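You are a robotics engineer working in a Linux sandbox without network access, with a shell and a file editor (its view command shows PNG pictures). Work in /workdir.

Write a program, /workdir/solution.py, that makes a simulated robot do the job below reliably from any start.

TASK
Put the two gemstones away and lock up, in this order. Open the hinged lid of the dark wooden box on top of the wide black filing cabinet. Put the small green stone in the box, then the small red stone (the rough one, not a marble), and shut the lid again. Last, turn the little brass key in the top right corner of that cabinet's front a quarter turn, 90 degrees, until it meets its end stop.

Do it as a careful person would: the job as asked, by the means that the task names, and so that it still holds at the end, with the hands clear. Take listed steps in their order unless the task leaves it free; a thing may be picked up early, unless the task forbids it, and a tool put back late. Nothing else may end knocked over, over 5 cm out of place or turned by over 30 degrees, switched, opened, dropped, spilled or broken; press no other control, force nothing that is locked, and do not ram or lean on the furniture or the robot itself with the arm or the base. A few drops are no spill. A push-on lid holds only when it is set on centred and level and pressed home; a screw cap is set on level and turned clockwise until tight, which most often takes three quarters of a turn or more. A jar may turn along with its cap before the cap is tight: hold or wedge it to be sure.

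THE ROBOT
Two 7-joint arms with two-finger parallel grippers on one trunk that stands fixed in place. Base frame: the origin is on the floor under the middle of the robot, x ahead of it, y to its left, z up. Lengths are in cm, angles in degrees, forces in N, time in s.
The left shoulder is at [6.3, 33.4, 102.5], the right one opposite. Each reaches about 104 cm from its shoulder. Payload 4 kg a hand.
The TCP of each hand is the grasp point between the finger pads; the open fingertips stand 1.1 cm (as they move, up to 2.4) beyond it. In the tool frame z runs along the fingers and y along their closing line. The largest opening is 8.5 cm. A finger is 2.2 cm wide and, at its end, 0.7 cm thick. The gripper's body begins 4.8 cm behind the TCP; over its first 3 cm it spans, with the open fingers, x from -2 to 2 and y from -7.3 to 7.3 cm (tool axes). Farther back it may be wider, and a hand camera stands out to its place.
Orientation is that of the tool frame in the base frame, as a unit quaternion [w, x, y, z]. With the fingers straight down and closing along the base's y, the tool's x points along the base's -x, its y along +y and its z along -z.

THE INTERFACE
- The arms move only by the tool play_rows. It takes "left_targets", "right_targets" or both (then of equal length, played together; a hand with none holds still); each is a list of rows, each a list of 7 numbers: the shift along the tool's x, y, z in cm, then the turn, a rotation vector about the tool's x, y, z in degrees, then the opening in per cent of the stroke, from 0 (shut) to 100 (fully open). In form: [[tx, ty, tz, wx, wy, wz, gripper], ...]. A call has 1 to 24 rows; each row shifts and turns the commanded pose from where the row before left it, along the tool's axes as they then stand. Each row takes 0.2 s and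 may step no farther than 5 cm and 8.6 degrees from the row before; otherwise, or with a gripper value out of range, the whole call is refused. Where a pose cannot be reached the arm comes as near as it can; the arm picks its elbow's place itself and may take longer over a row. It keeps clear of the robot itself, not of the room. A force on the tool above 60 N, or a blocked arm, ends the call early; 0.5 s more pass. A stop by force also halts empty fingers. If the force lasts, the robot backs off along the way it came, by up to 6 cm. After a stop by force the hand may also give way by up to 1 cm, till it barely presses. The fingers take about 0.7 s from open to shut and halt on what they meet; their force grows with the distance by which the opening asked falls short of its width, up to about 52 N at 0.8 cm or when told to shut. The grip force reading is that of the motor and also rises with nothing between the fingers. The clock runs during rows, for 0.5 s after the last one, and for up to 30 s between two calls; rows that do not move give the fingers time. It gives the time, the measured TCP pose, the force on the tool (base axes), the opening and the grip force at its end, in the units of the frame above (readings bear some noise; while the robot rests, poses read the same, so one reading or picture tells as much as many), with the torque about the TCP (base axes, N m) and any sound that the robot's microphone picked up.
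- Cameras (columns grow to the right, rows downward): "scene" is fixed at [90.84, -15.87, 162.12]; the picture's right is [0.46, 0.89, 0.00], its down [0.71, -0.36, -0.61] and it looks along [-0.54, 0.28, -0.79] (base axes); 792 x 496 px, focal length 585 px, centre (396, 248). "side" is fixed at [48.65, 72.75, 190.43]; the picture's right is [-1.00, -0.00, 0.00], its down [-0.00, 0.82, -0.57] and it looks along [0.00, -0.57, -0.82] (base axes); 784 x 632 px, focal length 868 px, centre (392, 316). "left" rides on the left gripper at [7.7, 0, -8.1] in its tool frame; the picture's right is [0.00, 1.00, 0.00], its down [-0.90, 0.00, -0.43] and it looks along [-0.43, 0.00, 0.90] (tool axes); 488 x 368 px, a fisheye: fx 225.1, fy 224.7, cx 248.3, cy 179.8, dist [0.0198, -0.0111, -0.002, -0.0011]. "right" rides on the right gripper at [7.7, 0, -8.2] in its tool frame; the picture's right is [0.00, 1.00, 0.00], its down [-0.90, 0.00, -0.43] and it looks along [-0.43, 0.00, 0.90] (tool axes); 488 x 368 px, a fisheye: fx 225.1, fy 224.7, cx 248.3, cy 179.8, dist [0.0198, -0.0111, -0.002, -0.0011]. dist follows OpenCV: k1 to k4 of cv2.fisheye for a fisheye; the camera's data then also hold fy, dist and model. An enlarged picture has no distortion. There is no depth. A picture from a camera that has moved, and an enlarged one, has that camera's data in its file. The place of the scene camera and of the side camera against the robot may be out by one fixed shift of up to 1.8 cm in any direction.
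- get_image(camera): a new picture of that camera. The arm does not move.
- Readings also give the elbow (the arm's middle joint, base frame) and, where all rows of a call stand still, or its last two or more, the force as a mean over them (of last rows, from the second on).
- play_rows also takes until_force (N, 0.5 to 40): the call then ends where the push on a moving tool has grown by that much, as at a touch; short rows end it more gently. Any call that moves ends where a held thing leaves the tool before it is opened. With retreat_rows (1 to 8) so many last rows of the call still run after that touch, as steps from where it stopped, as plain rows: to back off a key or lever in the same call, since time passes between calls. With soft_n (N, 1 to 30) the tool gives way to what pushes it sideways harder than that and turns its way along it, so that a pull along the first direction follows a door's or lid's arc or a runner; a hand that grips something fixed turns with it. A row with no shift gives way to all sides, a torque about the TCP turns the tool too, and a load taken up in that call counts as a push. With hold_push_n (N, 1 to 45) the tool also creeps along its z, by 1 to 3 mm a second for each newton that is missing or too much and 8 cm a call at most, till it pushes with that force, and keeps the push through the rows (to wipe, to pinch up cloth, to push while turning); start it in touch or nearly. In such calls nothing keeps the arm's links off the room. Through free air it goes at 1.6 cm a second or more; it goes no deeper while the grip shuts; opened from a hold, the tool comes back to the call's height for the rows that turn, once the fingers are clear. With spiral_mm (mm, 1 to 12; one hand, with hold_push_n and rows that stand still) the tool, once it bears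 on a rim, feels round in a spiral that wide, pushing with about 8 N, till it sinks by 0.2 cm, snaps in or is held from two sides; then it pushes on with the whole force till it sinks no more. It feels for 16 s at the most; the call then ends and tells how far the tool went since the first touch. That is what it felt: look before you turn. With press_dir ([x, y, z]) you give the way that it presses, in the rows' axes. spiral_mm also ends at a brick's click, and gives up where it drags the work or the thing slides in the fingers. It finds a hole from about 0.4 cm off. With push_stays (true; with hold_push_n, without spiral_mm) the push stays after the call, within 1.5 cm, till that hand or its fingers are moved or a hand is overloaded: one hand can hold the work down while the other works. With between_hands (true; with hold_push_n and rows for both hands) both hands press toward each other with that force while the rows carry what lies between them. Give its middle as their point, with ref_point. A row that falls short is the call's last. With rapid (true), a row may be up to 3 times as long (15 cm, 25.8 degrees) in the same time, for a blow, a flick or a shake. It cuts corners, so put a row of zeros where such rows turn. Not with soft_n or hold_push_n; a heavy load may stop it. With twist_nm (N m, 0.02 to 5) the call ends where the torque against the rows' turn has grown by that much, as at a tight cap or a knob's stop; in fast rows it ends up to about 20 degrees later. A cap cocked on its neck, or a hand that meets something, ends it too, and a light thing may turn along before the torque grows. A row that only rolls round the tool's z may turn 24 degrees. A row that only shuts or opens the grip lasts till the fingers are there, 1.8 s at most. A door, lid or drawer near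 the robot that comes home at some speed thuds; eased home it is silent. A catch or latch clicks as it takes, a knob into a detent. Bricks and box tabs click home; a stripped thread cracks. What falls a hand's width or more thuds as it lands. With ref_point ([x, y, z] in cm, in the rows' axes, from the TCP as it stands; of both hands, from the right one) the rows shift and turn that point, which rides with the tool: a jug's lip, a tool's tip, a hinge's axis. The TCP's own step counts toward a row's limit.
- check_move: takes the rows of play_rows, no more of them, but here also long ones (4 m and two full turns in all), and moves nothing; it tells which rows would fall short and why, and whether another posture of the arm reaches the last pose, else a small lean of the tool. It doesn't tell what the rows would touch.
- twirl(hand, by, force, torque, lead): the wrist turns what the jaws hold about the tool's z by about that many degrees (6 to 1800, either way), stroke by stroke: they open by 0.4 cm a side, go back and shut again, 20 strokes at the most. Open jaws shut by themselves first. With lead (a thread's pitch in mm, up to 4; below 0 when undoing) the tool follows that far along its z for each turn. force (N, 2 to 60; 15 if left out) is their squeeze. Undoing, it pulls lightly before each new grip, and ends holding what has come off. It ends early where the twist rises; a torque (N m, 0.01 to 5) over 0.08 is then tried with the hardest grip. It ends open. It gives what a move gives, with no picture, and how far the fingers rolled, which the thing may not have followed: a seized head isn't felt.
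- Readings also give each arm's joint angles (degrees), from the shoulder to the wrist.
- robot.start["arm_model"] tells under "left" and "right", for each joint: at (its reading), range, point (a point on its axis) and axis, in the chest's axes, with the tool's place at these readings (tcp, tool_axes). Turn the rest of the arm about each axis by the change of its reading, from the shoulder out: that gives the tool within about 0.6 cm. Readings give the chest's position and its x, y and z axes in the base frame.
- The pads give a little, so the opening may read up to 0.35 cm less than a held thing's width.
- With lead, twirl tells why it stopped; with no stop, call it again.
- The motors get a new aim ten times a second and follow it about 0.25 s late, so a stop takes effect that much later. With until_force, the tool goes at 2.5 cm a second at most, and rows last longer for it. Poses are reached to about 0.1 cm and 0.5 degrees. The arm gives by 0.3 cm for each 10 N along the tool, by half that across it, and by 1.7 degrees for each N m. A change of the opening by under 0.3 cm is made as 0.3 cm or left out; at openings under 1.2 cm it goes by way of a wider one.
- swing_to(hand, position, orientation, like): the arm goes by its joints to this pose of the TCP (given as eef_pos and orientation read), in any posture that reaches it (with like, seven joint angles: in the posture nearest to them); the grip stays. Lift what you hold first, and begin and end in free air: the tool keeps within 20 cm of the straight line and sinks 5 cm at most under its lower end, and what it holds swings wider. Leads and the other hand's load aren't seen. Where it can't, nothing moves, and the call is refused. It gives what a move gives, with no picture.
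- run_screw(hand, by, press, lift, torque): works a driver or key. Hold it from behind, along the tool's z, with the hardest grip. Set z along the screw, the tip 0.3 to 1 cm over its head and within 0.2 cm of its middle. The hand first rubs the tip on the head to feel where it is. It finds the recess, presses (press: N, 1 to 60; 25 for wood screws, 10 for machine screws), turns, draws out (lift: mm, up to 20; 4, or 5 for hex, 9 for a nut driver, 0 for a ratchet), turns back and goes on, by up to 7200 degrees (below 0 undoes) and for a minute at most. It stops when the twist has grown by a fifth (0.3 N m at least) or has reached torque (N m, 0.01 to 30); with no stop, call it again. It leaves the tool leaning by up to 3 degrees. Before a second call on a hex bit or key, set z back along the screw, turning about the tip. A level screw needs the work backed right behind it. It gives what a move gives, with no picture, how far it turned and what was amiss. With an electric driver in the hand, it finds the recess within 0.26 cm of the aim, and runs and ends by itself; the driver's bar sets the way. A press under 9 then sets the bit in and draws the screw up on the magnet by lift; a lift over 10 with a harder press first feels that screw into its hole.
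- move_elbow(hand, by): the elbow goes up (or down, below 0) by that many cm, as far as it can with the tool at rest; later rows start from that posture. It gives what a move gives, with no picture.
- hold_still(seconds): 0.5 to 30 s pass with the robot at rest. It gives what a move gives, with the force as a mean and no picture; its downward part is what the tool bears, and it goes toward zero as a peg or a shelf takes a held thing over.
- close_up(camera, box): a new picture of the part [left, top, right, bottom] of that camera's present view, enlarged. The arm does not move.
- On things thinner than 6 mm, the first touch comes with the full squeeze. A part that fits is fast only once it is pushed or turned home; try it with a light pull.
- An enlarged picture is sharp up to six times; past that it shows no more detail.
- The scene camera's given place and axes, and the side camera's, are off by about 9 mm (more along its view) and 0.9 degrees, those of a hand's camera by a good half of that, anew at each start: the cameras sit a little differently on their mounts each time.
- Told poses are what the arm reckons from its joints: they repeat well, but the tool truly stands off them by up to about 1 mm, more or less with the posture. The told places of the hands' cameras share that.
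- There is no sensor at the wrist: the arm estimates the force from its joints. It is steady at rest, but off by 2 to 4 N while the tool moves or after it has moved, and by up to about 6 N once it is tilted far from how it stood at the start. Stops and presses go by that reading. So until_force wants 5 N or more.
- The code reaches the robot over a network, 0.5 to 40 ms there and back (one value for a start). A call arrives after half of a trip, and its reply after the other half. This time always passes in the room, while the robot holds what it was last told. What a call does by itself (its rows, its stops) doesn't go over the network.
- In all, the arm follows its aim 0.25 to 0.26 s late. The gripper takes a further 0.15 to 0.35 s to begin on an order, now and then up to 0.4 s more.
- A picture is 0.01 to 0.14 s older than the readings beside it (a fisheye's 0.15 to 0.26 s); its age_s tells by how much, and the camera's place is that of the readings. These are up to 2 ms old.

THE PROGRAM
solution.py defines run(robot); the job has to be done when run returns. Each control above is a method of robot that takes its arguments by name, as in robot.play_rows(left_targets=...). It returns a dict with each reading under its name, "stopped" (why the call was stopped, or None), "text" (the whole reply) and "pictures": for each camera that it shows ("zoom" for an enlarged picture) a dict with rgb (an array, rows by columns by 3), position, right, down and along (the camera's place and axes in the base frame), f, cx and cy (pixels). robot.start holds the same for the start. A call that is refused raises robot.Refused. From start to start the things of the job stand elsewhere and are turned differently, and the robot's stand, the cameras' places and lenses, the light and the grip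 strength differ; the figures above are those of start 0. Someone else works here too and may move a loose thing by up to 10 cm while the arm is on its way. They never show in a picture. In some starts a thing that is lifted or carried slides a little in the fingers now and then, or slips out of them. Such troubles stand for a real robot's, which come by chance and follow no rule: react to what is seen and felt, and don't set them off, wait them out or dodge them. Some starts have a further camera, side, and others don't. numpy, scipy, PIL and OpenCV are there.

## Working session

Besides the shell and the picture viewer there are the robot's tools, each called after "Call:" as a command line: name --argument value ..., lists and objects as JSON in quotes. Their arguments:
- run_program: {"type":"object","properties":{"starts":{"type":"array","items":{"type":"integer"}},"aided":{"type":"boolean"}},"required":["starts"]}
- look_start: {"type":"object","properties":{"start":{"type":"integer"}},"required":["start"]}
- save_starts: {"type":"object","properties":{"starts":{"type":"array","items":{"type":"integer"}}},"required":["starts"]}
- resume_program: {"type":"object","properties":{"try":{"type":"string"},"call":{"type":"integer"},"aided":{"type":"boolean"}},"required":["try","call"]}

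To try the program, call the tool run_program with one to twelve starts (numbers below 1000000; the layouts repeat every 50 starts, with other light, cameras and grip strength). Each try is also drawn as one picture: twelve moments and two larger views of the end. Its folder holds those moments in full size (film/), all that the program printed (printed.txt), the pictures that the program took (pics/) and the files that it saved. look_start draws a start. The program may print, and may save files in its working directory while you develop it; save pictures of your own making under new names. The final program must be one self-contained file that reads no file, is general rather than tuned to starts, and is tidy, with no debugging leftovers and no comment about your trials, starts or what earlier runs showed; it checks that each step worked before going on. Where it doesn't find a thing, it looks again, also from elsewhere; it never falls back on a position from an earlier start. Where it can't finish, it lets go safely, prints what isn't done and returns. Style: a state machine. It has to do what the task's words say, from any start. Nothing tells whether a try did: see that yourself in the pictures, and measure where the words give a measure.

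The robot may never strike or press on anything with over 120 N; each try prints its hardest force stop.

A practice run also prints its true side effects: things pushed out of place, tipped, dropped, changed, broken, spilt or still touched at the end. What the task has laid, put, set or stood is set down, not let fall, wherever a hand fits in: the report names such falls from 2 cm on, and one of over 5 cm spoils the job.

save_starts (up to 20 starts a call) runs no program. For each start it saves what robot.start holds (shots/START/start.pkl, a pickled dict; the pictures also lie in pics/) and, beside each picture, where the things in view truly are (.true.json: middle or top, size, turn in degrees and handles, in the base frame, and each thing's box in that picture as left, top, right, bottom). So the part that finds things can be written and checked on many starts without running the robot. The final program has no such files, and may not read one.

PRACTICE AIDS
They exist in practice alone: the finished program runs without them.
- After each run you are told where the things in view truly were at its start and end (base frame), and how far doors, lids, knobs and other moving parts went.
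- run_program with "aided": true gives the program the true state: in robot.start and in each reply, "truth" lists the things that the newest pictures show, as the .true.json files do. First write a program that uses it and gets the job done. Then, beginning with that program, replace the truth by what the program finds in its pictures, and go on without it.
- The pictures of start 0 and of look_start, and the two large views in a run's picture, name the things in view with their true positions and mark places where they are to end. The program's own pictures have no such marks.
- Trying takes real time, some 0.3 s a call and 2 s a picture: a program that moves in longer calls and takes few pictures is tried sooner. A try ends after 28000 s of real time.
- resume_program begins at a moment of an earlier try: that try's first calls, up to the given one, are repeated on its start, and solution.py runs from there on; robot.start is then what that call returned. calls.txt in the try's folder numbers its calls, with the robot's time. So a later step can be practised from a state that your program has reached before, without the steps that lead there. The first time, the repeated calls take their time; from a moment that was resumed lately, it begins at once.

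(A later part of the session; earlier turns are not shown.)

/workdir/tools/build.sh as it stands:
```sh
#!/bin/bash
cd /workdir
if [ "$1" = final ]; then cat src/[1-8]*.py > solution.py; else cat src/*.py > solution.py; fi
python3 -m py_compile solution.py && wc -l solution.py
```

```bash
cd /workdir && tools/build.sh && cat src/30_views.py
```

```text
2214 solution.py

# ---------------------------------------------------------------- pictures

class View:
    """A picture with its camera; mount is the correction of the camera's pose, in its own axes."""

    def __init__(self, picture, mount, tool, gap=STROKE, cast=None, loaded=False):
        self.told = shift(picture["position"])
        self.told[:3, :3] = np.transpose([picture["right"], picture["down"], picture["along"]])
        self.pose, self.tool, self.gap, self.loaded = self.told @ mount, tool, gap, loaded
        self.focal = np.array([picture["f"], picture.get("fy", picture["f"])])
        self.centre = np.array([picture["cx"], picture["cy"]]) - 0.5
        self.lens = picture["dist"] if picture.get("model") == "fisheye" else None
        self.rgb = picture["rgb"].astype(np.float32)
        self.cast = self.own_cast() if cast is None else cast

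    @property
    def eye(self):
        return place_of(self.pose)

    def project(self, points, pose=None):
        pose = self.pose if pose is None else pose
        local = (points - place_of(pose)) @ pose[:3, :3]
        flat, depth = local[..., :2], local[..., 2:]
        if self.lens is None:
            return self.centre + self.focal * flat / np.maximum(depth, 0.01)
        radius = np.linalg.norm(flat, axis=-1, keepdims=True) + 1e-9
        angle = np.arctan2(radius, depth)
        return self.centre + self.focal * flat / radius * angle * np.polyval([*self.lens[::-1], 1], angle ** 2)

    def at(self, image, points):
        return sample(image, self.project(points))

    def scale(self, points):
        """Pixels to the cm at these points."""
        return self.focal[0] / np.linalg.norm(points - self.eye, axis=-1)

    def across(self, point, other):
        """How far apart two points lie across the line of sight."""
        return np.linalg.norm(np.cross(other - point, unit(point - self.eye)))

    def open(self):
        return self.mask(self.gap, self.loaded)

    def mask(self, gap, loaded):
        """1 where the picture shows the room, 0 on the hand with its load and outside the lens's circle."""
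        mask = np.ones(self.rgb.shape[:2], np.float32)
        if self.lens is not None:
            rows, columns = np.indices(mask.shape)
            mask[np.hypot(columns - self.centre[0], rows - self.centre[1]) > self.focal[0]] = 0
        centres, radii = hand_balls(round(gap, 1))
        ahead = (centres[:, 2] > -9.6) & (np.abs(centres[:, 0]) < 3)
        centres, radii = centres[ahead], radii[ahead]
        if loaded:
            centres, radii = np.vstack([centres, (fingertip(gap) - 0.7) * Z]), np.append(radii, 1.7)
        centres = apply(self.tool, centres)
        for pixel, radius in zip(self.project(centres), self.scale(centres) * (1.15 * radii + 0.2)):
            cv2.circle(mask, tuple(int(c) for c in pixel.clip(-9999, 9999)), int(radius), 0, -1)
        return mask

    def own_cast(self):
        """The colour cast, as logarithms, taking the dark parts of the picture to be grey."""
        shown = blur(self.rgb, 1.0)[self.open > 0]
        dark = shown[shown.sum(1) <= np.percentile(shown.sum(1), 35)] + 4
        return np.median(np.log(dark / dark.mean(1, keepdims=True)), 0)

    def tones(self):
        """Brightness, redness and yellowness, on a logarithmic scale."""
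        rgb = blur(self.rgb, 0.6 if self.lens is not None else 0.9)
        red, green, blue = np.moveaxis(np.log(rgb + 4) - self.cast, -1, 0)
        return np.dstack([0.5 * np.log(rgb.mean(-1) + 8), red - green, 0.6 * (green - blue)]).astype(np.float32)

    def soft_tones(self):
        return blur(self.tones, 1.3 if self.lens is not None else 3.0)

    def sees(self, points, blocks=()):
        seen = self.at(self.open, points) > 0.99
        for block in blocks:
            seen &= ~block.hides(points, self.eye)
        return seen


def sample(image, pixels):
    """The image at these pixels, interpolated; 0 outside of it."""
    flat = pixels.reshape(-1, 2).astype(np.float32)
    rows = np.pad(flat, ((0, -len(flat) % 1024), (0, 0))).reshape(-1, 1024, 2)
    values = cv2.remap(image, rows, None, cv2.INTER_LINEAR).reshape((-1,) + image.shape[2:])
    return values[:len(flat)].reshape(pixels.shape[:-1] + image.shape[2:])


def blur(image, pixels):
    return cv2.GaussianBlur(image, (0, 0), pixels)


def plane(frame, xs, ys, z=0.0):
    """A raster of points in a frame's xy plane; rows go along x."""
    x, y = np.meshgrid(xs, ys, indexing="ij")
    return apply(frame, np.stack([x, y, np.full(x.shape, z)], -1).reshape(-1, 3)).reshape(x.shape + (3,))


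def cross_cuts(pixels, offsets):
    """For edges given by their two ends' pixels: the unit normals, and rows of pixels across them."""
    first, last = pixels[..., 0, :], pixels[..., 1, :]
    normal = unit((last - first)[..., ::-1] * [1, -1] + 1e-9)
    spots = np.linspace(first, last, 7, axis=-2)
    return normal, spots[..., None, :, :] + np.asarray(offsets)[:, None, None] * normal[..., None, None, :]


def edge_steps(image, pixels, width):
    """By how much the image changes across each edge."""
    sides = sample(image, cross_cuts(pixels, (-width, width))[1]).mean(-2)
    return np.linalg.norm(sides[..., 1, :] - sides[..., 0, :], axis=-1)


def snap_edges(image, pixels, reach):
    """For each edge, the strongest step in the image within reach: its normal, its line's level, its strength."""
    offsets = np.arange(-np.ceil(2 * reach) - 4, np.ceil(2 * reach) + 5) / 2
    normal, cuts = cross_cuts(pixels, offsets)
    profiles = sample(image, cuts).mean(-2)
    steps = np.linalg.norm(profiles[:, 4:] - profiles[:, :-4], axis=-1)
    peaks = (steps[:, 1:-1] >= steps[:, :-2]) & (steps[:, 1:-1] >= steps[:, 2:])
    best = (peaks * steps[:, 1:-1] * np.exp(-0.5 * (offsets[3:-3] / reach) ** 2)).argmax(1)
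    rows = np.arange(len(best))
    before, peak, after = (steps[rows, best + k] for k in range(3))
    offset = offsets[3:-3][best] + np.clip(0.25 * (after - before) / (2 * peak - before - after + 1e-9), -0.3, 0.3)
    return normal, (normal * pixels.mean(1)).sum(-1) + offset, peak * peaks[rows, best]


def fit_edges(outlines, guess, spread, reaches, begin=None, contrast=0.12):
    """Fits a model's edges to those in the pictures; returns its values and the share of edges that agree.

    outlines(values) lists, for each picture, its image and a function from values to the edges' end pixels.
    """
    guess = np.array(guess, float)
    values = guess if begin is None else begin
    for reach in reaches:
        marks = [(pixels, *snap_edges(image, pixels(values), reach)) for image, pixels in outlines(values)
                 if len(pixels(values))]
        if not marks:
            return values, 0.0
        weights = np.tanh(np.concatenate([mark[3] for mark in marks]) / contrast) ** 2

        def misses(trial):
            return np.concatenate([(normal * pixels(trial).mean(1)).sum(-1) - level for pixels, normal, level, _ in marks])

        def residuals(trial):
            miss = misses(trial)
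            return np.concatenate([weights * miss / 0.6 / np.hypot(1, miss / (0.35 * reach + 0.2)) ** 0.85,
                                   (trial - guess) / spread])

        values = least_squares(residuals, values, x_scale=spread, max_nfev=25).x
    return values, float(np.mean(weights * (np.abs(misses(values)) < 1.0)))


def pieces(ends, count):
    """Cuts edges, given by their ends, into shorter ones."""
    ends = np.asarray(ends, float)
    cuts = np.linspace(ends[:, 0], ends[:, 1], count + 1, axis=1)
    return np.stack([cuts[:, :-1], cuts[:, 1:]], 2).reshape(-1, 2, 3)


def mount_pose(values):
    values = np.asarray(values)
    return shift(values[..., :3]) @ spin(values[..., 3:], np.ones(values.shape[:-1]))


def pad_outline(gap):
    """The edges of the finger pads that the hand's camera sees against the room."""
    y, tip, edges = gap / 2, fingertip(gap), []
    for side in (1, -1):
        inner, outer = side * y, side * (y + PAD_THICKNESS)
        edges += [[(1.03, inner + 0.12 * side, tip - 0.2), (1.03, outer - 0.12 * side, tip - 0.2)]]
        if gap > 4:
            edges += list(pieces([[(-0.6, inner, tip), (0.6, inner, tip)]], 2))
            edges += list(pieces([[(-1.1, inner, tip - 0.6), (-1.1, inner, tip - 3.2)]], 3))
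        else:
            edges += [[(1.1, outer - 0.07 * side, tip - 0.45), (1.1, outer - 0.07 * side, tip - 0.9)]]
    return np.array(edges)


def fit_mount(shut, spread):
    """How a hand's camera truly sits, from pictures at one pose with the fingers shut and spread, and the
    share of the pads' edges that agree."""
    change = np.abs(np.log(blur(shut.rgb, 0.7) + 25) - np.log(blur(spread.rgb, 0.7) + 25))
    edges = apply(shut.tool, np.concatenate([pad_outline(shut.gap), pad_outline(spread.gap)]))
    local = apply(np.linalg.inv(shut.told), edges.reshape(-1, 3))
    play = np.array([0.45, 0.45, 0.6, 0.35, 0.35, 0.35])

    def pixels(values):
        moved = apply(np.linalg.inv(mount_pose(values)), local)
        return shut.project(moved, np.eye(4)).reshape(moved.shape[:-2] + (-1, 2, 2))

    coarse = blur(np.minimum(change, 0.5), 2.5)

    def rate(values):
        return -edge_steps(coarse, pixels(values), 4.0).mean(-1)

    across, down, depth = grid(*[np.arange(-1.61, 1.62, 0.07)] * 2, np.arange(-2.4, 2.71, 0.3))
    trials = np.pad(np.stack([across, down, depth], -1), ((0, 0), (0, 3)))
    rough = refine(rate, trials[rate(trials).argmin()], [0.04, 0.04, 0.15, 0, 0, 0.6], rounds=5, count=120)[0][0]
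    image = blur(np.abs(shut.rgb - spread.rgb), 0.7) / 120
    found, agreeing = fit_edges(lambda _: [(image, pixels)], np.zeros(6), play, (5, 2.5, 1.5), begin=rough)
    return mount_pose(found), agreeing
```

```bash
cd /workdir && cat src/40_finding.py
```

```text
# ---------------------------------------------------------------- finding the things

BRIGHT, RED, YELLOW = range(3)


def standing(values, height=CABINET_HEIGHT):
    """Upright frames from rows of x, y and heading."""
    values = np.asarray(values, float)
    return shift(values[..., :3] * [1, 1, 0] + height * Z) @ spin(Z, values[..., 2])


def ramp(values, low, high):
    return np.clip((values - low) / (high - low), 0, 1)


def disc(diameter):
    return cv2.getStructuringElement(cv2.MORPH_ELLIPSE, (int(diameter) | 1,) * 2)


def opened(image, shape):
    return cv2.morphologyEx(image.astype(np.float32), cv2.MORPH_OPEN, shape)


def peaks(scores, count, apart):
    """The highest local maxima of a map, as (row, column)."""
    scores = scores.astype(np.float32)
    found = np.argwhere((scores >= cv2.dilate(scores, np.ones((apart, apart)))) & (scores > 0))
    return [tuple(spot) for spot in found[np.argsort(-scores[tuple(found.T)])[:count]]]


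def carry(frames, edges):
    """Edges, given by their ends, carried by one frame or by many."""
    return apply(frames, edges.reshape(-1, 3)).reshape(frames.shape[:-2] + edges.shape)


def in_sight(view, edges, blocks=()):
    return view.sees(np.linspace(edges[:, 0], edges[:, 1], 3), blocks).all(0)


def over_top(cabinet, height, step, rim=0.0):
    """A raster over the free part of the cabinet's top."""
    return plane(cabinet, np.arange(-rim, CABINET_DEPTH - TRAY_DEPTH + 1, step),
                 np.arange(-rim, CABINET_WIDTH + 0.5, step), height)


def find_cabinet(views):
    """The top's front right corner, from the dark cabinet's outline against the floor and the wall."""
    low, far, wide = -CABINET_HEIGHT, CABINET_DEPTH - TRAY_DEPTH, CABINET_WIDTH
    edges = pieces([[(0, 0, 0), (0, wide, 0)], [(0, 0, 0), (far, 0, 0)], [(0, 0, 0), (0, 0, low)],
                    [(0, 0, low), (0, wide, low)], [(0, 0, low), (far, 0, low)]], 8)
    middles, outward = edges.mean(1), np.repeat([Z - X, Z - Y, -X - Y, -2 * (X + Z), -2 * (Y + Z)], 8, axis=0)
    x, y = grid(np.arange(35, 80, 0.7), np.arange(-45, 10, 0.7))
    corners, score = np.stack([x, y, np.full(len(x), CABINET_HEIGHT)], -1)[:, None], 0
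    for view in views:
        inner, outer = (view.at(view.soft_tones[..., BRIGHT], corners + middles + k * outward) for k in (-1.2, 1.2))
        seen = view.sees(corners + middles + outward) & view.sees(corners + middles - outward)
        score = score + (np.tanh((outer - inner) / 0.3) * seen).sum(-1)

    def outlines(values):
        body = block_between(standing(values), (0, 0, low), (CABINET_DEPTH, wide, 0)).grown(-0.2)
        shown = [(view, edges[in_sight(view, carry(standing(values), edges), [body])]) for view in views]
        return [(view.tones, lambda trial, view=view, some=some: view.project(carry(standing(trial), some)))
                for view, some in shown]

    best = score.argmax()
    values, agreeing = fit_edges(outlines, [x[best], y[best], 0], [1.5, 1.5, 1.5], (5, 3, 2), contrast=0.2)
    return standing(values) if agreeing > 0.15 else None


def box_from(values):
    return Box(standing(values), values[..., 3])


def box_values(box):
    return np.array([*box.frame[:2, 3], heading_of(box.frame), box.angle])


def box_evidence(views, values):
    """How much the pictures look like a box with each of these places, headings and lid angles."""
    boxes = box_from(values)
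    lids = boxes.lid_frame() @ shift(LID_MIDDLE)
    square = np.array([[-1, -1, 1], [1, -1, 1], [1, 1, 1], [-1, 1, 1], [-1, -1, 1.0]])
    square = pieces(np.stack([square[:-1], square[1:]], 1), 2)
    edges = np.concatenate([carry(lids, square * LID_HALF), carry(lids, square[:6] * LID_HALF * [1, 1, -1]),
                            carry(boxes.frame, square[:6] * [BOX_HALF, BOX_HALF, BOX_HEIGHT])], 1)
    wood = apply(lids, plane(np.eye(4), *[np.linspace(-5.5, 5.5, 4)] * 2).reshape(-1, 3))
    tabs = apply(boxes.lid_frame(), TAB_MIDDLE + 0.15 * X)
    total = 0
    for view in views:
        steps = edge_steps(view.soft_tones, view.project(edges), 2.5 if view.lens is not None else 7)
        total = (total + 2 * (np.tanh(steps / 0.15) * view.sees(edges.mean(-2))).mean(-1)
                 + (np.tanh((view.at(view.soft_tones[..., RED], wood) - 0.03) / 0.08) * view.sees(wood)).mean(-1)
                 + 0.7 * ramp(view.at(view.soft_tones[..., YELLOW], tabs), 0.04, 0.2) * view.sees(tabs))
    return total / len(views)


def shown_edges(view, box):
    """The edges of the body, the lid and the tab that a view shows, each in its block's frame."""
    solid = [block.grown(-0.04 - 0.6 * max(block.rounding)) for block in box.blocks()]
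    parts = [pieces(block.edges(view.eye, outline_only=count == 1), count) for block, count in zip(box.blocks(), (4, 7, 1))]
    if box.angle > 20:
        inner = pieces([[(BOX_HALF - BOX_WALL, y, BOX_HEIGHT / 2) for y in (-5.4, 5.4)]], 4)
        parts[0] = np.concatenate([parts[0], *carry(spin(Z, np.arange(0, 360, 90.0)), inner)])
    return [edges[in_sight(view, carry(block.frame, edges), solid)] for block, edges in zip(box.blocks(), parts)]


def edge_pixels(view, parts, values, slip=(0, 0, 0)):
    """Where the edges lie in a view whose camera stands off its told place by slip."""
    edges = [carry(block.frame, edges) for block, edges in zip(box_from(values).blocks(), parts)]
    return view.project(np.concatenate(edges, -3), view.pose @ shift(slip))


def shows_tab(view, box):
    return view.sees(apply(box.tab().frame, np.outer([-1, 0, 1], Y)), [box.body(), box.lid()]).all()


def tab_contrast(view, box, values):
    """By how much a tab placed by the values is yellower than what lies round it, if the view shows the box's tab."""
    inner = np.outer([-1, 0, 1], Y)
    outer = pieces(box.tab().grown(0.35).edges(view.eye, outline_only=True), 2).mean(1)
    frames, yellow = box_from(values).tab().frame, view.tones[..., YELLOW]
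    contrast = view.at(yellow, apply(frames, inner)).mean(-1) - view.at(yellow, apply(frames, outer)).mean(-1)
    return contrast * shows_tab(view, box)


def colour_score(views, box):
    """How well the colours suit a box: a brass tab on a lid of even, reddish wood."""
    lid, wood = box.lid(), []
    for view in views:
        points = plane(lid.frame, *[np.linspace(-6.3, 6.3, 7)] * 2, 0.8 * np.sign(lid.local(view.eye)[2]))
        tones = view.at(view.soft_tones, points)[view.sees(points, [box.body().grown(-0.3)])]
        if len(tones) > 7:
            even = np.linalg.norm(tones - np.median(tones, 0), axis=1) < 0.2
            wood.append(np.mean(even * ramp(tones[:, RED] - tones[:, YELLOW], 0, 0.05)))
    brass = [ramp(tab_contrast(view, box, box_values(box)), 0.03, 0.2) for view in views if shows_tab(view, box)]
    return 0.15 * max(brass, default=0.5) + 0.2 * np.mean(wood or 0.5)


def fit_box(views, box, play):
    """Refines a box by the edges of its body, lid and tab; also gives a score, about 1 for a good fit.

    Each camera may stand a little off its told place, the more so the farther it is from the tab.
    """
    def pixels(k, parts, values):
        return edge_pixels(views[k], parts, values[:4], values[4 + 3 * k:7 + 3 * k])

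    def outlines(values):
        shown = [shown_edges(view, box_from(values)) for view in views]
        return [(views[k].tones, functools.partial(pixels, k, [body, lid, np.tile(tab, (3, 1, 1))]))
                for k, (body, lid, tab) in enumerate(shown)]

    tab = place_of(box.tab().frame)
    slips = [0.002 * np.linalg.norm(view.eye - tab) * (X + Y) + 0.1 * Z for view in views]
    reaches = np.geomspace(max(3, play * max(view.scale(tab) for view in views)), 1.5, 3)
    values, agreeing = fit_edges(outlines, np.pad(box_values(box), (0, 3 * len(views))),
                                 np.concatenate([[0.5, 0.5, 2.0, 3.0 if box.angle else 1e-3], *slips]), reaches)
    found = Box(standing(values), values[3] if box.angle else 0.0)
    possible = not box.angle or LID_STAYS[0] < found.angle < LID_STAYS[1]
    return found, possible * (agreeing + colour_score(views, found))


def fit_rough_box(views, guess):
    """As fit_box, from values that may be out by a few cm, and by quarter turns if the lid is shut."""
    def rate(values):
        return -box_evidence(views, values)

    values = refine(rate, guess, [1, 1, 5, 8 * (guess[3] > 0)], rounds=5, count=60)[0][0]
    turns = values + np.outer([0] if guess[3] else [0, 90, 180, 270], [0, 0, 1, 0])
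    return fit_box(views, box_from(turns[rate(turns).argmin()]), 0.5)


def nearby_boxes(views, box, play=1.5):
    """Places near a box's that suit the views: first its tab is placed, then the box is swung about the tab."""
    shown = [shown_edges(view, box) for view in views]

    def rate(values, parts):
        total = 0
        for view, edges in zip(views, shown):
            total = total + np.tanh(tab_contrast(view, box, values) / 0.15)
            edges = [some if wanted else some[:0] for some, wanted in zip(edges, parts)]
            if sum(map(len, edges)):
                width = max(1.5, 0.15 * view.scale(place_of(box.tab().frame)))
                total = total + 2 * np.tanh(edge_steps(view.tones, edge_pixels(view, edges, values), width) / 0.15).mean(-1)
        return total

    steps = np.linspace(-play, play, 25)
    moved = box_values(box) + np.stack(grid(steps, steps, [0], [0]), -1)
    scores = rate(moved, (False, True, True)) - 0.15 * len(views) * np.linalg.norm(moved - box_values(box), axis=1) / play
    for row, column in peaks(scores.reshape(25, 25) + 9, 3, 3):
        values = moved[25 * row + column]
        swung = values + np.stack(grid([0], [0], np.arange(-6, 6.1, 1), np.arange(-9, 9.1, 1) if box.angle else [0]), -1)
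        swung[:, :2] += (place_of(box_from(values).tab().frame) - place_of(box_from(swung).tab().frame))[:, :2]
        yield box_from(swung[rate(swung, (True, True, True)).argmax()])


def best_fit(fits):
    return max(fits, key=lambda fit: fit[1])


def track_box(views, box, earlier=(), angles=()):
    """The box, if it stands about as given, or with its lid near one of the angles.

    Unless it has been moved since, earlier views of it count too.
    """
    found, score = best_fit([fit_box(views, guess, 0.2) for guess in [box, *nearby_boxes(views, box)]]
                            + [fit_rough_box(views, [*box_values(box)[:3], angle]) for angle in angles])
    if earlier:
        unmoved = best_fit(fit_box([*views, *earlier], guess, 0.2) for guess in (box, found))[0]
        tabs_apart = views[-1].across(*(place_of(each.tab().frame) for each in (found, unmoved)))
        if tabs_apart < 0.5 or fit_box(views, unmoved, 0.1)[1] > score - 0.12:
            found = unmoved
    return found if score > (0.58 if found.angle else 0.7) else None


def likely_boxes(views, scene, angle):
    """A few places and headings at which the lid would cover a patch of dark wood."""
    spots = over_top(scene.cabinet, 0, 1.5, rim=-3.0).reshape(-1, 3)
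    spots = spots[clearance(spots[:, None] + Z, BOX_HALF - 1, scene.clutter.get("goblet", [])) > 0]
    index, headings = grid(np.arange(len(spots)), np.arange(0, 360 if angle else 90, 12.0))
    trials = np.column_stack([spots[index, :2], headings, np.full(len(index), angle)])
    across, sideways = grid(*[(-9, -5.5, 0, 5.5, 9)] * 2)
    beyond = np.maximum(abs(across), abs(sideways)) > 7
    points = apply(box_from(trials).lid_frame() @ shift(LID_MIDDLE), np.stack([across, sideways, 0 * across], -1))
    wood = sum(ramp(view.at(view.soft_tones @ np.float32([0, 1, -1]) * view.open, points), 0, 0.08) for view in views)
    scores = wood[:, ~beyond].mean(1) - 0.6 * wood[:, beyond].mean(1)
    for _ in range(8):
        best = trials[scores.argmax()]
        scores[(np.abs((trials - best + 180) % 360 - 180) < [5, 5, 40, 1]).all(1)] = -9
        yield best


def find_box(views, scene, angles):
    """The box anywhere on the top, with its lid near one of these angles."""
    guesses = [guess for angle in angles for guess in likely_boxes(views, scene, angle)]
    guesses += [[*box_values(scene.box)[:3], angle] for angle in angles if scene.box]
    box, score = best_fit(fit_rough_box(views, guess) for guess in guesses)
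    return box if score > (0.68 if box.angle else 0.78) else None


def find_goblet(views, scene):
    """The goblet, by the circle of its rim."""
    _, height, radius = GOBLET_PROFILE[-1]
    circle = apply(spin(Z, np.arange(0, 361, 15.0)), radius * X)
    edges = np.stack([circle[:-1], circle[1:]], 1)
    middles, score = over_top(scene.cabinet, height, 0.7).reshape(-1, 3), 0
    for view in views:
        inner, outer = (view.at(view.soft_tones, middles[:, None] + k * circle) for k in (0.88, 1.17))
        score = score + (np.tanh((inner - outer).sum(-1) / 0.15) * view.sees(middles[:, None] + circle)).mean(-1)
    if score.max() < 0.8:
        return []

    def outlines(values):
        shown = [(view, edges[in_sight(view, edges + values)]) for view in views]
        return [(view.tones, lambda trial, view=view, some=some: view.project(some + trial)) for view, some in shown]

    foot = fit_edges(outlines, middles[score.argmax()], [0.6, 0.6, 0.01], (4, 2, 1.5))[0] - height * Z
    return [Column(foot + low * Z, high - low, radius + 0.1) for low, high, radius in GOBLET_PROFILE]


def find_dish(views, scene):
    """The yellow dish that holds the marbles."""
    points = over_top(scene.cabinet, DISH_HEIGHT - 0.5, 0.3)
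    yellow = np.mean([ramp(view.at(view.tones[..., YELLOW] - 0.4 * np.abs(view.tones[..., RED]), points), 0.05, 0.15)
                      * view.sees(points) for view in views], 0)
    score = cv2.filter2D(yellow, -1, disc(23) / 400.0)
    spots = peaks(score - 0.22, 1, 9)
    return [Column(points[spot] - Z * (DISH_HEIGHT - 0.5), DISH_HEIGHT, DISH_RADIUS) for spot in spots]


def colour_share(stone, tones, seen, step):
    return ramp(tones[..., RED], *stone.tint) * seen


def paleness(stone, tones, seen, step):
    """By how much small patches that may be the stone's bare rock are paler than the top round them."""
    bright, line = np.where(seen, tones[..., BRIGHT], 9), np.ones((1, int(4.5 / step)))
    beside = np.max([opened(bright, shape) for shape in (disc(3.5 / step), line, line.T)], 0)
    return (tones[..., BRIGHT] - beside) * seen * (tones[..., RED] < 0.18) * stone.on_rock


def mottled_share(stone, tones, seen, step):
    """The bare rock of a stone among the coins: mottled grey, with no brass or other colour next to it."""
    coloured = blur(np.maximum(tones[..., RED], tones[..., YELLOW]), 0.12 / step) > 0.13
    grey = cv2.erode((seen & ~coloured).astype(np.uint8), disc(1.9 / step), borderValue=0)
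    down, across = np.gradient(blur(tones[..., BRIGHT], 0.13 / step), step) * grey
    a, b, c = (blur(product, 0.45 / step) for product in (down * down, down * across, across * across))
    mottling = np.sqrt(np.maximum((a + c) / 2 - np.hypot((a - c) / 2, b), 0))
    return ramp(mottling, 0.08, 0.2)


def best_spot(points, scores):
    """The middle of a stone whose upper part lies at the raster's best score above 0, if there is one."""
    spots = peaks(scores, 1, 3)
    return points[spots[0]] + Z * (STONE_HEIGHT / 2 - STONE_SHOULDER) if spots else None


def spot_stone(views, stone, points, blocks, free, step, share):
    """The place in a raster that most looks like the stone, if it clearly does in some view."""
    shares = [share(stone, view.at(view.tones, points), free & view.sees(points, blocks), step) for view in views]
    scores = np.sort([blur(each.astype(np.float32), 0.9 / step) for each in shares], 0)
    return best_spot(points, (scores[-1] > 0.35) * scores[-3:].sum(0))


def spot_rock(views, stone, points, blocks, free, step):
    """A stone that lies upside down. The glint of a lamp is pale too, but only from some places; so a single
    view counts only where the stone is expected."""
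    expected = stone.middle is not None
    shares, seeing = 0, 0
    for view in views:
        seen = free & view.sees(points, blocks)
        inland = cv2.erode(seen.astype(np.uint8), disc(1.0 / step), borderValue=0)
        pale = ramp(blur(paleness(stone, view.at(view.tones, points), seen, step), 0.3 / step), 0.06, 0.21)
        shares += opened(pale * inland, disc(1.4 / step))
        seeing += inland
    near = np.linalg.norm(points - stone.middle, axis=-1) < 2.5 if expected else True
    return best_spot(points, near * blur(shares / np.maximum(seeing, np.float32(2 - expected)), 0.9 / step) - 0.47)


def find_stone(views, scene, stone):
    """The middle of a stone that lies on the cabinet's top, outside the dish and the box."""
    points = over_top(scene.cabinet, STONE_SHOULDER, 0.25)
    free = clearance(points[..., None, :], 0.2, scene.clutter.get("dish", [])) > 0
    blocks = [scene.box.body().grown(0.3), scene.box.lid().grown(0.3)]
    found = spot_stone(views, stone, points, blocks, free, 0.25, colour_share)
    if found is None and stone.may_hide_colour():
        return spot_rock(views, stone, points, blocks + scene.clutter.get("goblet", []), free, 0.25)
    return found


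def find_stowed(views, box, stone):
    """The middle of a stone that lies in the open box."""
    inner = np.arange(-6.2, 6.21, 0.1)
    points, blocks = plane(box.frame, inner, inner, BOX_FLOOR + STONE_SHOULDER), box.walls() + [box.lid()]
    found = spot_stone(views, stone, points, blocks, True, 0.1, colour_share)
    if found is None and stone.may_hide_colour():
        return spot_stone(views, stone, points, blocks, True, 0.1, mottled_share)
    return found


def stone_outline(view, scene, stone):
    """The outline of the colour and the pale rock round a stone's spot, if it is of about the stone's size."""
    step = 0.06
    points = plane(shift(stone.spot), *[np.arange(-6, 6, step)] * 2, -0.2)
    tones, seen = view.at(view.tones, points), view.sees(points, [scene.box.body(), scene.box.lid()])
    seen &= clearance(points[..., None, :], -0.5, scene.clutter.get("dish", [])) > 0
    coloured = blur(colour_share(stone, tones, seen, step).astype(np.float32), 2.0) > 0.35
    near, pale = np.linalg.norm(points - stone.spot, axis=-1) < 0.68 * stone.length, paleness(stone, tones, seen, step)
    mask = opened(near & (coloured | (pale > max(0.1, 0.4 * np.percentile(pale[near], 90)))), disc(0.4 / step))
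    outlines = cv2.findContours(mask.astype(np.uint8), cv2.RETR_EXTERNAL, cv2.CHAIN_APPROX_NONE)[0]
    outline = max(outlines, key=cv2.contourArea, default=None)
    if outline is None or not 0.25 < cv2.contourArea(outline) * step ** 2 / (stone.length * stone.width) < 1.4:
        return None
    columns, rows = cv2.convexHull(outline)[:, 0].T
    return points[rows, columns] + 0.2 * Z


def measure_stone(view, scene, stone):
    """A stone's middle and the heading of its long side from close by, or None."""
    outline = stone_outline(view, scene, stone)
    if outline is None:
        return None
    headings = np.arange(0, 180, 2.0)
    frames = spin(Z, headings)
    local = outline @ frames[:, :3, :3]
    best = np.ptp(local[..., 1], axis=1).argmin()
    return apply(frames[best], (local[best].min(0) + local[best].max(0)) / 2), headings[best]


def fit_key(views, key, play):
    """Refines the key by the edges of its bow; also gives the share of them that agree."""
    def key_from(values):
        return Key(standing([*values[:2], heading_of(key.frame)], values[2]), values[3])

    def pixels(view, edges, values):
        return view.project(carry(key_from(values).bow().frame, edges))

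    def outlines(values):
        bow, found = key_from(values).bow(), []
        for view, image in zip(views, images):
            edges = pieces([ends for ends in bow.edges(view.eye) if np.ptp(ends[:, 1]) < 0.01], 3)
            found.append((image, functools.partial(pixels, view, edges[in_sight(view, carry(bow.frame, edges))])))
        return found

    images = [view.tones * np.float32([0.6, 0.5, 1.5]) for view in views]
    reaches = np.geomspace(max(3, play * max(view.scale(place_of(key.frame)) for view in views)), 1.5, 4)
    values, agreeing = fit_edges(outlines, [*place_of(key.frame), key.angle], [0.4, 0.4, 0.4, 10], reaches)
    return key_from(values), agreeing


def track_key(views, key):
    """The key, from several guesses at its angle."""
    fits = [fit_key(views, replace(key, angle=key.angle + turn), play) for turn in (-8, 0, 8) for play in (0.12, 0.3)]
    return best_fit(fits)[0]


def find_key(views, cabinet):
    """The brass that stands out of the top right corner of the cabinet's front."""
    x, y, z = grid([-BOW_OUT], np.arange(0.5, 12, 0.25), np.arange(-8, -0.5, 0.25))
    points = apply(cabinet, np.stack([x, y, z], -1))
    seen = np.array([view.sees(points) for view in views])
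    brass = np.array([ramp(view.at(view.soft_tones[..., YELLOW], points), 0.06, 0.3) for view in views])
    scores = (brass * seen).sum(0) / np.maximum(seen.sum(0), 2)
    if scores.max() < 0.25:
        return None
    middle = points[scores > 0.8 * scores.max()].mean(0)
    frame = standing([*middle[:2], heading_of(cabinet)], middle[2])
    key, agreeing = best_fit(fit_key(views, Key(frame, angle), 0.5) for angle in range(0, 91, 18))
    return track_key(views, key) if agreeing > 0.25 else None
```

Call:
run_program --starts '[6,14,24,34,52,55]' --aided true

```text
start 6: the program ran to its end; ended at 311 s after 179 calls; force stops 0; side effects: none; picture: runs/019_start6/film.png
truly, at the start (base frame, cm): keepsake box lid middle [66.4, 1.0, 82.8], turned to -0.0 degrees (shut 0.0, open 100.0); malachite stone middle [52.4, 3.1, 72.9], turned 118.0 degrees; keepsake box middle [66.4, 1.0, 77.0], turned 83.0 degrees; jasper stone middle [63.9, 16.4, 72.9], turned 151.0 degrees; filing cabinet key middle [48.9, -8.5, 70.1], turned to -0.0 degrees (shut 0.0, open 90.0)
truly, at the end (base frame, cm): keepsake box lid middle [66.3, 1.0, 82.8], turned to -0.0 degrees (shut 0.0, open 100.0); malachite stone middle [64.6, 4.5, 73.8], turned 111.0 degrees; keepsake box middle [66.3, 1.0, 77.0], turned 83.0 degrees; jasper stone middle [66.1, 1.0, 73.6], turned 120.0 degrees; filing cabinet key middle [48.9, -8.5, 70.1], turned to 90.0 degrees (shut 0.0, open 90.0); marble middle [55.9, 31.0, 73.2], turned 0.0 degrees; marble middle [55.9, 29.0, 73.2], turned 0.0 degrees
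truly, parts that move: keepsake box lid turns from 0 (shut) to 100 (open) degrees: -0 at the start, -0 to 97.8 on the way, -0 at the end; filing cabinet key turns from 0 (shut) to 90 (open) degrees: -0 at the start, -0 to 90 on the way, 90 at the end; wide filing cabinet upper drawer slides from 0 (shut) to 496 (open) mm: 0 at the start, 0 to 0 on the way, 0 at the end
Done.

start 14: the program ran to its end; ended at 318 s after 197 calls; force stops 0; side effects: none; picture: runs/019_start14/film.png
truly, at the start (base frame, cm): keepsake box lid middle [85.6, -10.0, 82.8], turned to -0.0 degrees (shut 0.0, open 100.0); malachite stone middle [57.8, 9.5, 72.9], turned 6.0 degrees; keepsake box middle [85.6, -10.0, 77.0], turned 96.0 degrees; jasper stone middle [62.8, 6.7, 72.9], turned -82.0 degrees; filing cabinet key middle [53.9, -13.5, 70.1], turned to -0.0 degrees (shut 0.0, open 90.0)
truly, at the end (base frame, cm): keepsake box lid middle [85.2, -9.7, 82.8], turned to -0.0 degrees (shut 0.0, open 100.0); malachite stone middle [87.3, -7.1, 73.8], turned 34.0 degrees; keepsake box middle [85.2, -9.7, 77.0], turned 96.0 degrees; jasper stone middle [87.5, -11.7, 73.7], turned 155.0 degrees; filing cabinet key middle [53.9, -13.5, 70.1], turned to 90.0 degrees (shut 0.0, open 90.0)
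truly, parts that move: keepsake box lid turns from 0 (shut) to 100 (open) degrees: -0 at the start, -0 to 98 on the way, -0 at the end; filing cabinet key turns from 0 (shut) to 90 (open) degrees: -0 at the start, -0 to 90 on the way, 90 at the end; wide filing cabinet upper drawer slides from 0 (shut) to 496 (open) mm: 0 at the start, 0 to 0 on the way, 0 at the end
Done.

start 24: the program ran to its end; ended at 373 s after 221 calls; force stops 0; side effects: none; picture: runs/019_start24/film.png
truly, at the start (base frame, cm): keepsake box lid middle [66.9, -11.5, 82.8], turned to -0.0 degrees (shut 0.0, open 100.0); malachite stone middle [59.6, 1.8, 72.9], turned -27.0 degrees; keepsake box middle [66.9, -11.5, 77.0], turned 82.0 degrees; jasper stone middle [79.2, 18.0, 72.9], turned -18.0 degrees; filing cabinet key middle [53.9, -13.5, 70.1], turned to -0.0 degrees (shut 0.0, open 90.0)
truly, at the end (base frame, cm): keepsake box lid middle [67.1, -11.7, 82.8], turned to -0.0 degrees (shut 0.0, open 100.0); malachite stone middle [64.7, -9.1, 73.8], turned -60.0 degrees; keepsake box middle [67.1, -11.7, 77.0], turned 80.0 degrees; jasper stone middle [68.7, -13.6, 73.7], turned 99.0 degrees; filing cabinet key middle [53.9, -13.5, 70.1], turned to 90.0 degrees (shut 0.0, open 90.0)
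truly, parts that move: keepsake box lid turns from 0 (shut) to 100 (open) degrees: -0 at the start, -0 to 97 on the way, -0 at the end; filing cabinet key turns from 0 (shut) to 90 (open) degrees: -0 at the start, -0 to 90 on the way, 90 at the end; wide filing cabinet upper drawer slides from 0 (shut) to 496 (open) mm: 0 at the start, 0 to 0 on the way, 0 at the end; narrow filing cabinet top drawer slides from 0 (shut) to 368 (open) mm: 0 at the start, 0 to 0 on the way, 0 at the end
pick_stone: the red stone is not where it was
Done.

start 34: the program ran to its end; ended at 288 s after 172 calls; force stops 0; side effects: none; picture: runs/019_start34/film.png
truly, at the start (base frame, cm): keepsake box lid middle [58.7, -1.7, 82.8], turned to -0.0 degrees (shut 0.0, open 100.0); malachite stone middle [61.5, 20.2, 72.9], turned 116.0 degrees; keepsake box middle [58.7, -1.7, 77.0], turned 148.0 degrees; jasper stone middle [69.7, 12.8, 72.9], turned -38.0 degrees; filing cabinet key middle [48.9, -8.5, 70.1], turned to -0.0 degrees (shut 0.0, open 90.0); marble middle [55.9, 29.0, 73.2], turned 0.0 degrees; marble middle [55.9, 31.0, 73.2], turned 0.0 degrees; marble middle [57.7, 30.0, 73.2], turned 0.0 degrees; small dish middle [56.5, 30.0, 72.9], turned 0.0 degrees
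truly, at the end (base frame, cm): keepsake box lid middle [58.7, -1.4, 82.8], turned to -0.0 degrees (shut 0.0, open 100.0); malachite stone middle [60.1, -3.3, 73.7], turned 120.0 degrees; keepsake box middle [58.7, -1.5, 77.0], turned 148.0 degrees; jasper stone middle [58.0, 0.0, 73.6], turned 26.0 degrees; filing cabinet key middle [48.9, -8.5, 70.1], turned to 90.0 degrees (shut 0.0, open 90.0); marble middle [55.9, 31.0, 73.2], turned 0.0 degrees; marble middle [55.9, 29.0, 73.2], turned 0.0 degrees
truly, parts that move: keepsake box lid turns from 0 (shut) to 100 (open) degrees: -0 at the start, -0 to 97.6 on the way, -0 at the end; filing cabinet key turns from 0 (shut) to 90 (open) degrees: -0 at the start, -0 to 90 on the way, 90 at the end; wide filing cabinet upper drawer slides from 0 (shut) to 496 (open) mm: 0 at the start, 0 to 0 on the way, 0 at the end
Done.

start 52: the program ran to its end; ended at 368 s after 225 calls; force stops 0; side effects: none; picture: runs/019_start52/film.png
truly, at the start (base frame, cm): keepsake box lid middle [57.1, -5.4, 82.8], turned to -0.0 degrees (shut 0.0, open 100.0); malachite stone middle [57.2, 4.6, 72.9], turned 2.0 degrees; keepsake box middle [57.1, -5.4, 77.0], turned -178.0 degrees; jasper stone middle [69.3, -1.7, 72.9], turned 0.0 degrees; filing cabinet key middle [48.9, -13.5, 70.1], turned to -0.0 degrees (shut 0.0, open 90.0); marble middle [55.9, 24.0, 73.2], turned 0.0 degrees; marble middle [55.9, 26.0, 73.2], turned 0.0 degrees; marble middle [57.7, 25.0, 73.2], turned 0.0 degrees; small dish middle [56.5, 25.0, 72.9], turned 0.0 degrees
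truly, at the end (base frame, cm): keepsake box lid middle [57.2, -5.1, 82.8], turned to -0.0 degrees (shut 0.0, open 100.0); malachite stone middle [60.1, -7.1, 73.8], turned -55.0 degrees; keepsake box middle [57.2, -5.1, 77.0], turned -178.0 degrees; jasper stone middle [54.8, -4.6, 73.6], turned 51.0 degrees; filing cabinet key middle [48.9, -13.5, 70.1], turned to 90.0 degrees (shut 0.0, open 90.0)
truly, parts that move: keepsake box lid turns from 0 (shut) to 100 (open) degrees: -0 at the start, -0 to 97 on the way, -0 at the end; filing cabinet key turns from 0 (shut) to 90 (open) degrees: -0 at the start, -0 to 90 on the way, 90 at the end; wide filing cabinet upper drawer slides from 0 (shut) to 496 (open) mm: 0 at the start, 0 to 0 on the way, 0 at the end
pick_stone: the stone is not in the fingers
Done.

start 55: the program ran to its end; ended at 378 s after 238 calls; force stops 0; side effects: none; picture: runs/019_start55/film.png
truly, at the start (base frame, cm): keepsake box lid middle [90.7, -10.4, 82.8], turned to -0.0 degrees (shut 0.0, open 100.0); malachite stone middle [65.7, 10.7, 72.9], turned 22.0 degrees; keepsake box middle [90.7, -10.4, 77.0], turned 172.0 degrees; jasper stone middle [58.4, 2.6, 72.9], turned 46.0 degrees; filing cabinet key middle [48.9, -13.5, 70.1], turned to -0.0 degrees (shut 0.0, open 90.0); marble middle [55.9, 24.0, 73.2], turned 0.0 degrees; marble middle [55.9, 26.0, 73.2], turned 0.0 degrees; marble middle [57.7, 25.0, 73.2], turned 0.0 degrees; small dish middle [56.5, 25.0, 72.9], turned 0.0 degrees
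truly, at the end (base frame, cm): keepsake box lid middle [89.6, -10.0, 82.8], turned to -0.0 degrees (shut 0.0, open 100.0); malachite stone middle [92.9, -11.0, 73.6], turned 17.0 degrees; keepsake box middle [89.6, -10.0, 77.0], turned 172.0 degrees; jasper stone middle [91.3, -8.3, 73.7], turned 138.0 degrees; filing cabinet key middle [48.9, -13.5, 70.1], turned to 90.0 degrees (shut 0.0, open 90.0)
truly, parts that move: keepsake box lid turns from 0 (shut) to 100 (open) degrees: -0 at the start, -0 to 96.5 on the way, -0 at the end; filing cabinet key turns from 0 (shut) to 90 (open) degrees: -0 at the start, -0 to 90 on the way, 90 at the end; fan speed dial turns from 0 (shut) to 120 (open) degrees: -0 at the start, -0 to -0 on the way, -0 at the end; wide filing cabinet upper drawer slides from 0 (shut) to 496 (open) mm: 0 at the start, 0 to 0 on the way, 0 at the end; fan light switch turns from 0 (shut) to 50 (open) degrees: 50 at the start, 50 to 50 on the way, 50 at the end
pick_stone: the red stone is not where it was
Done.
```

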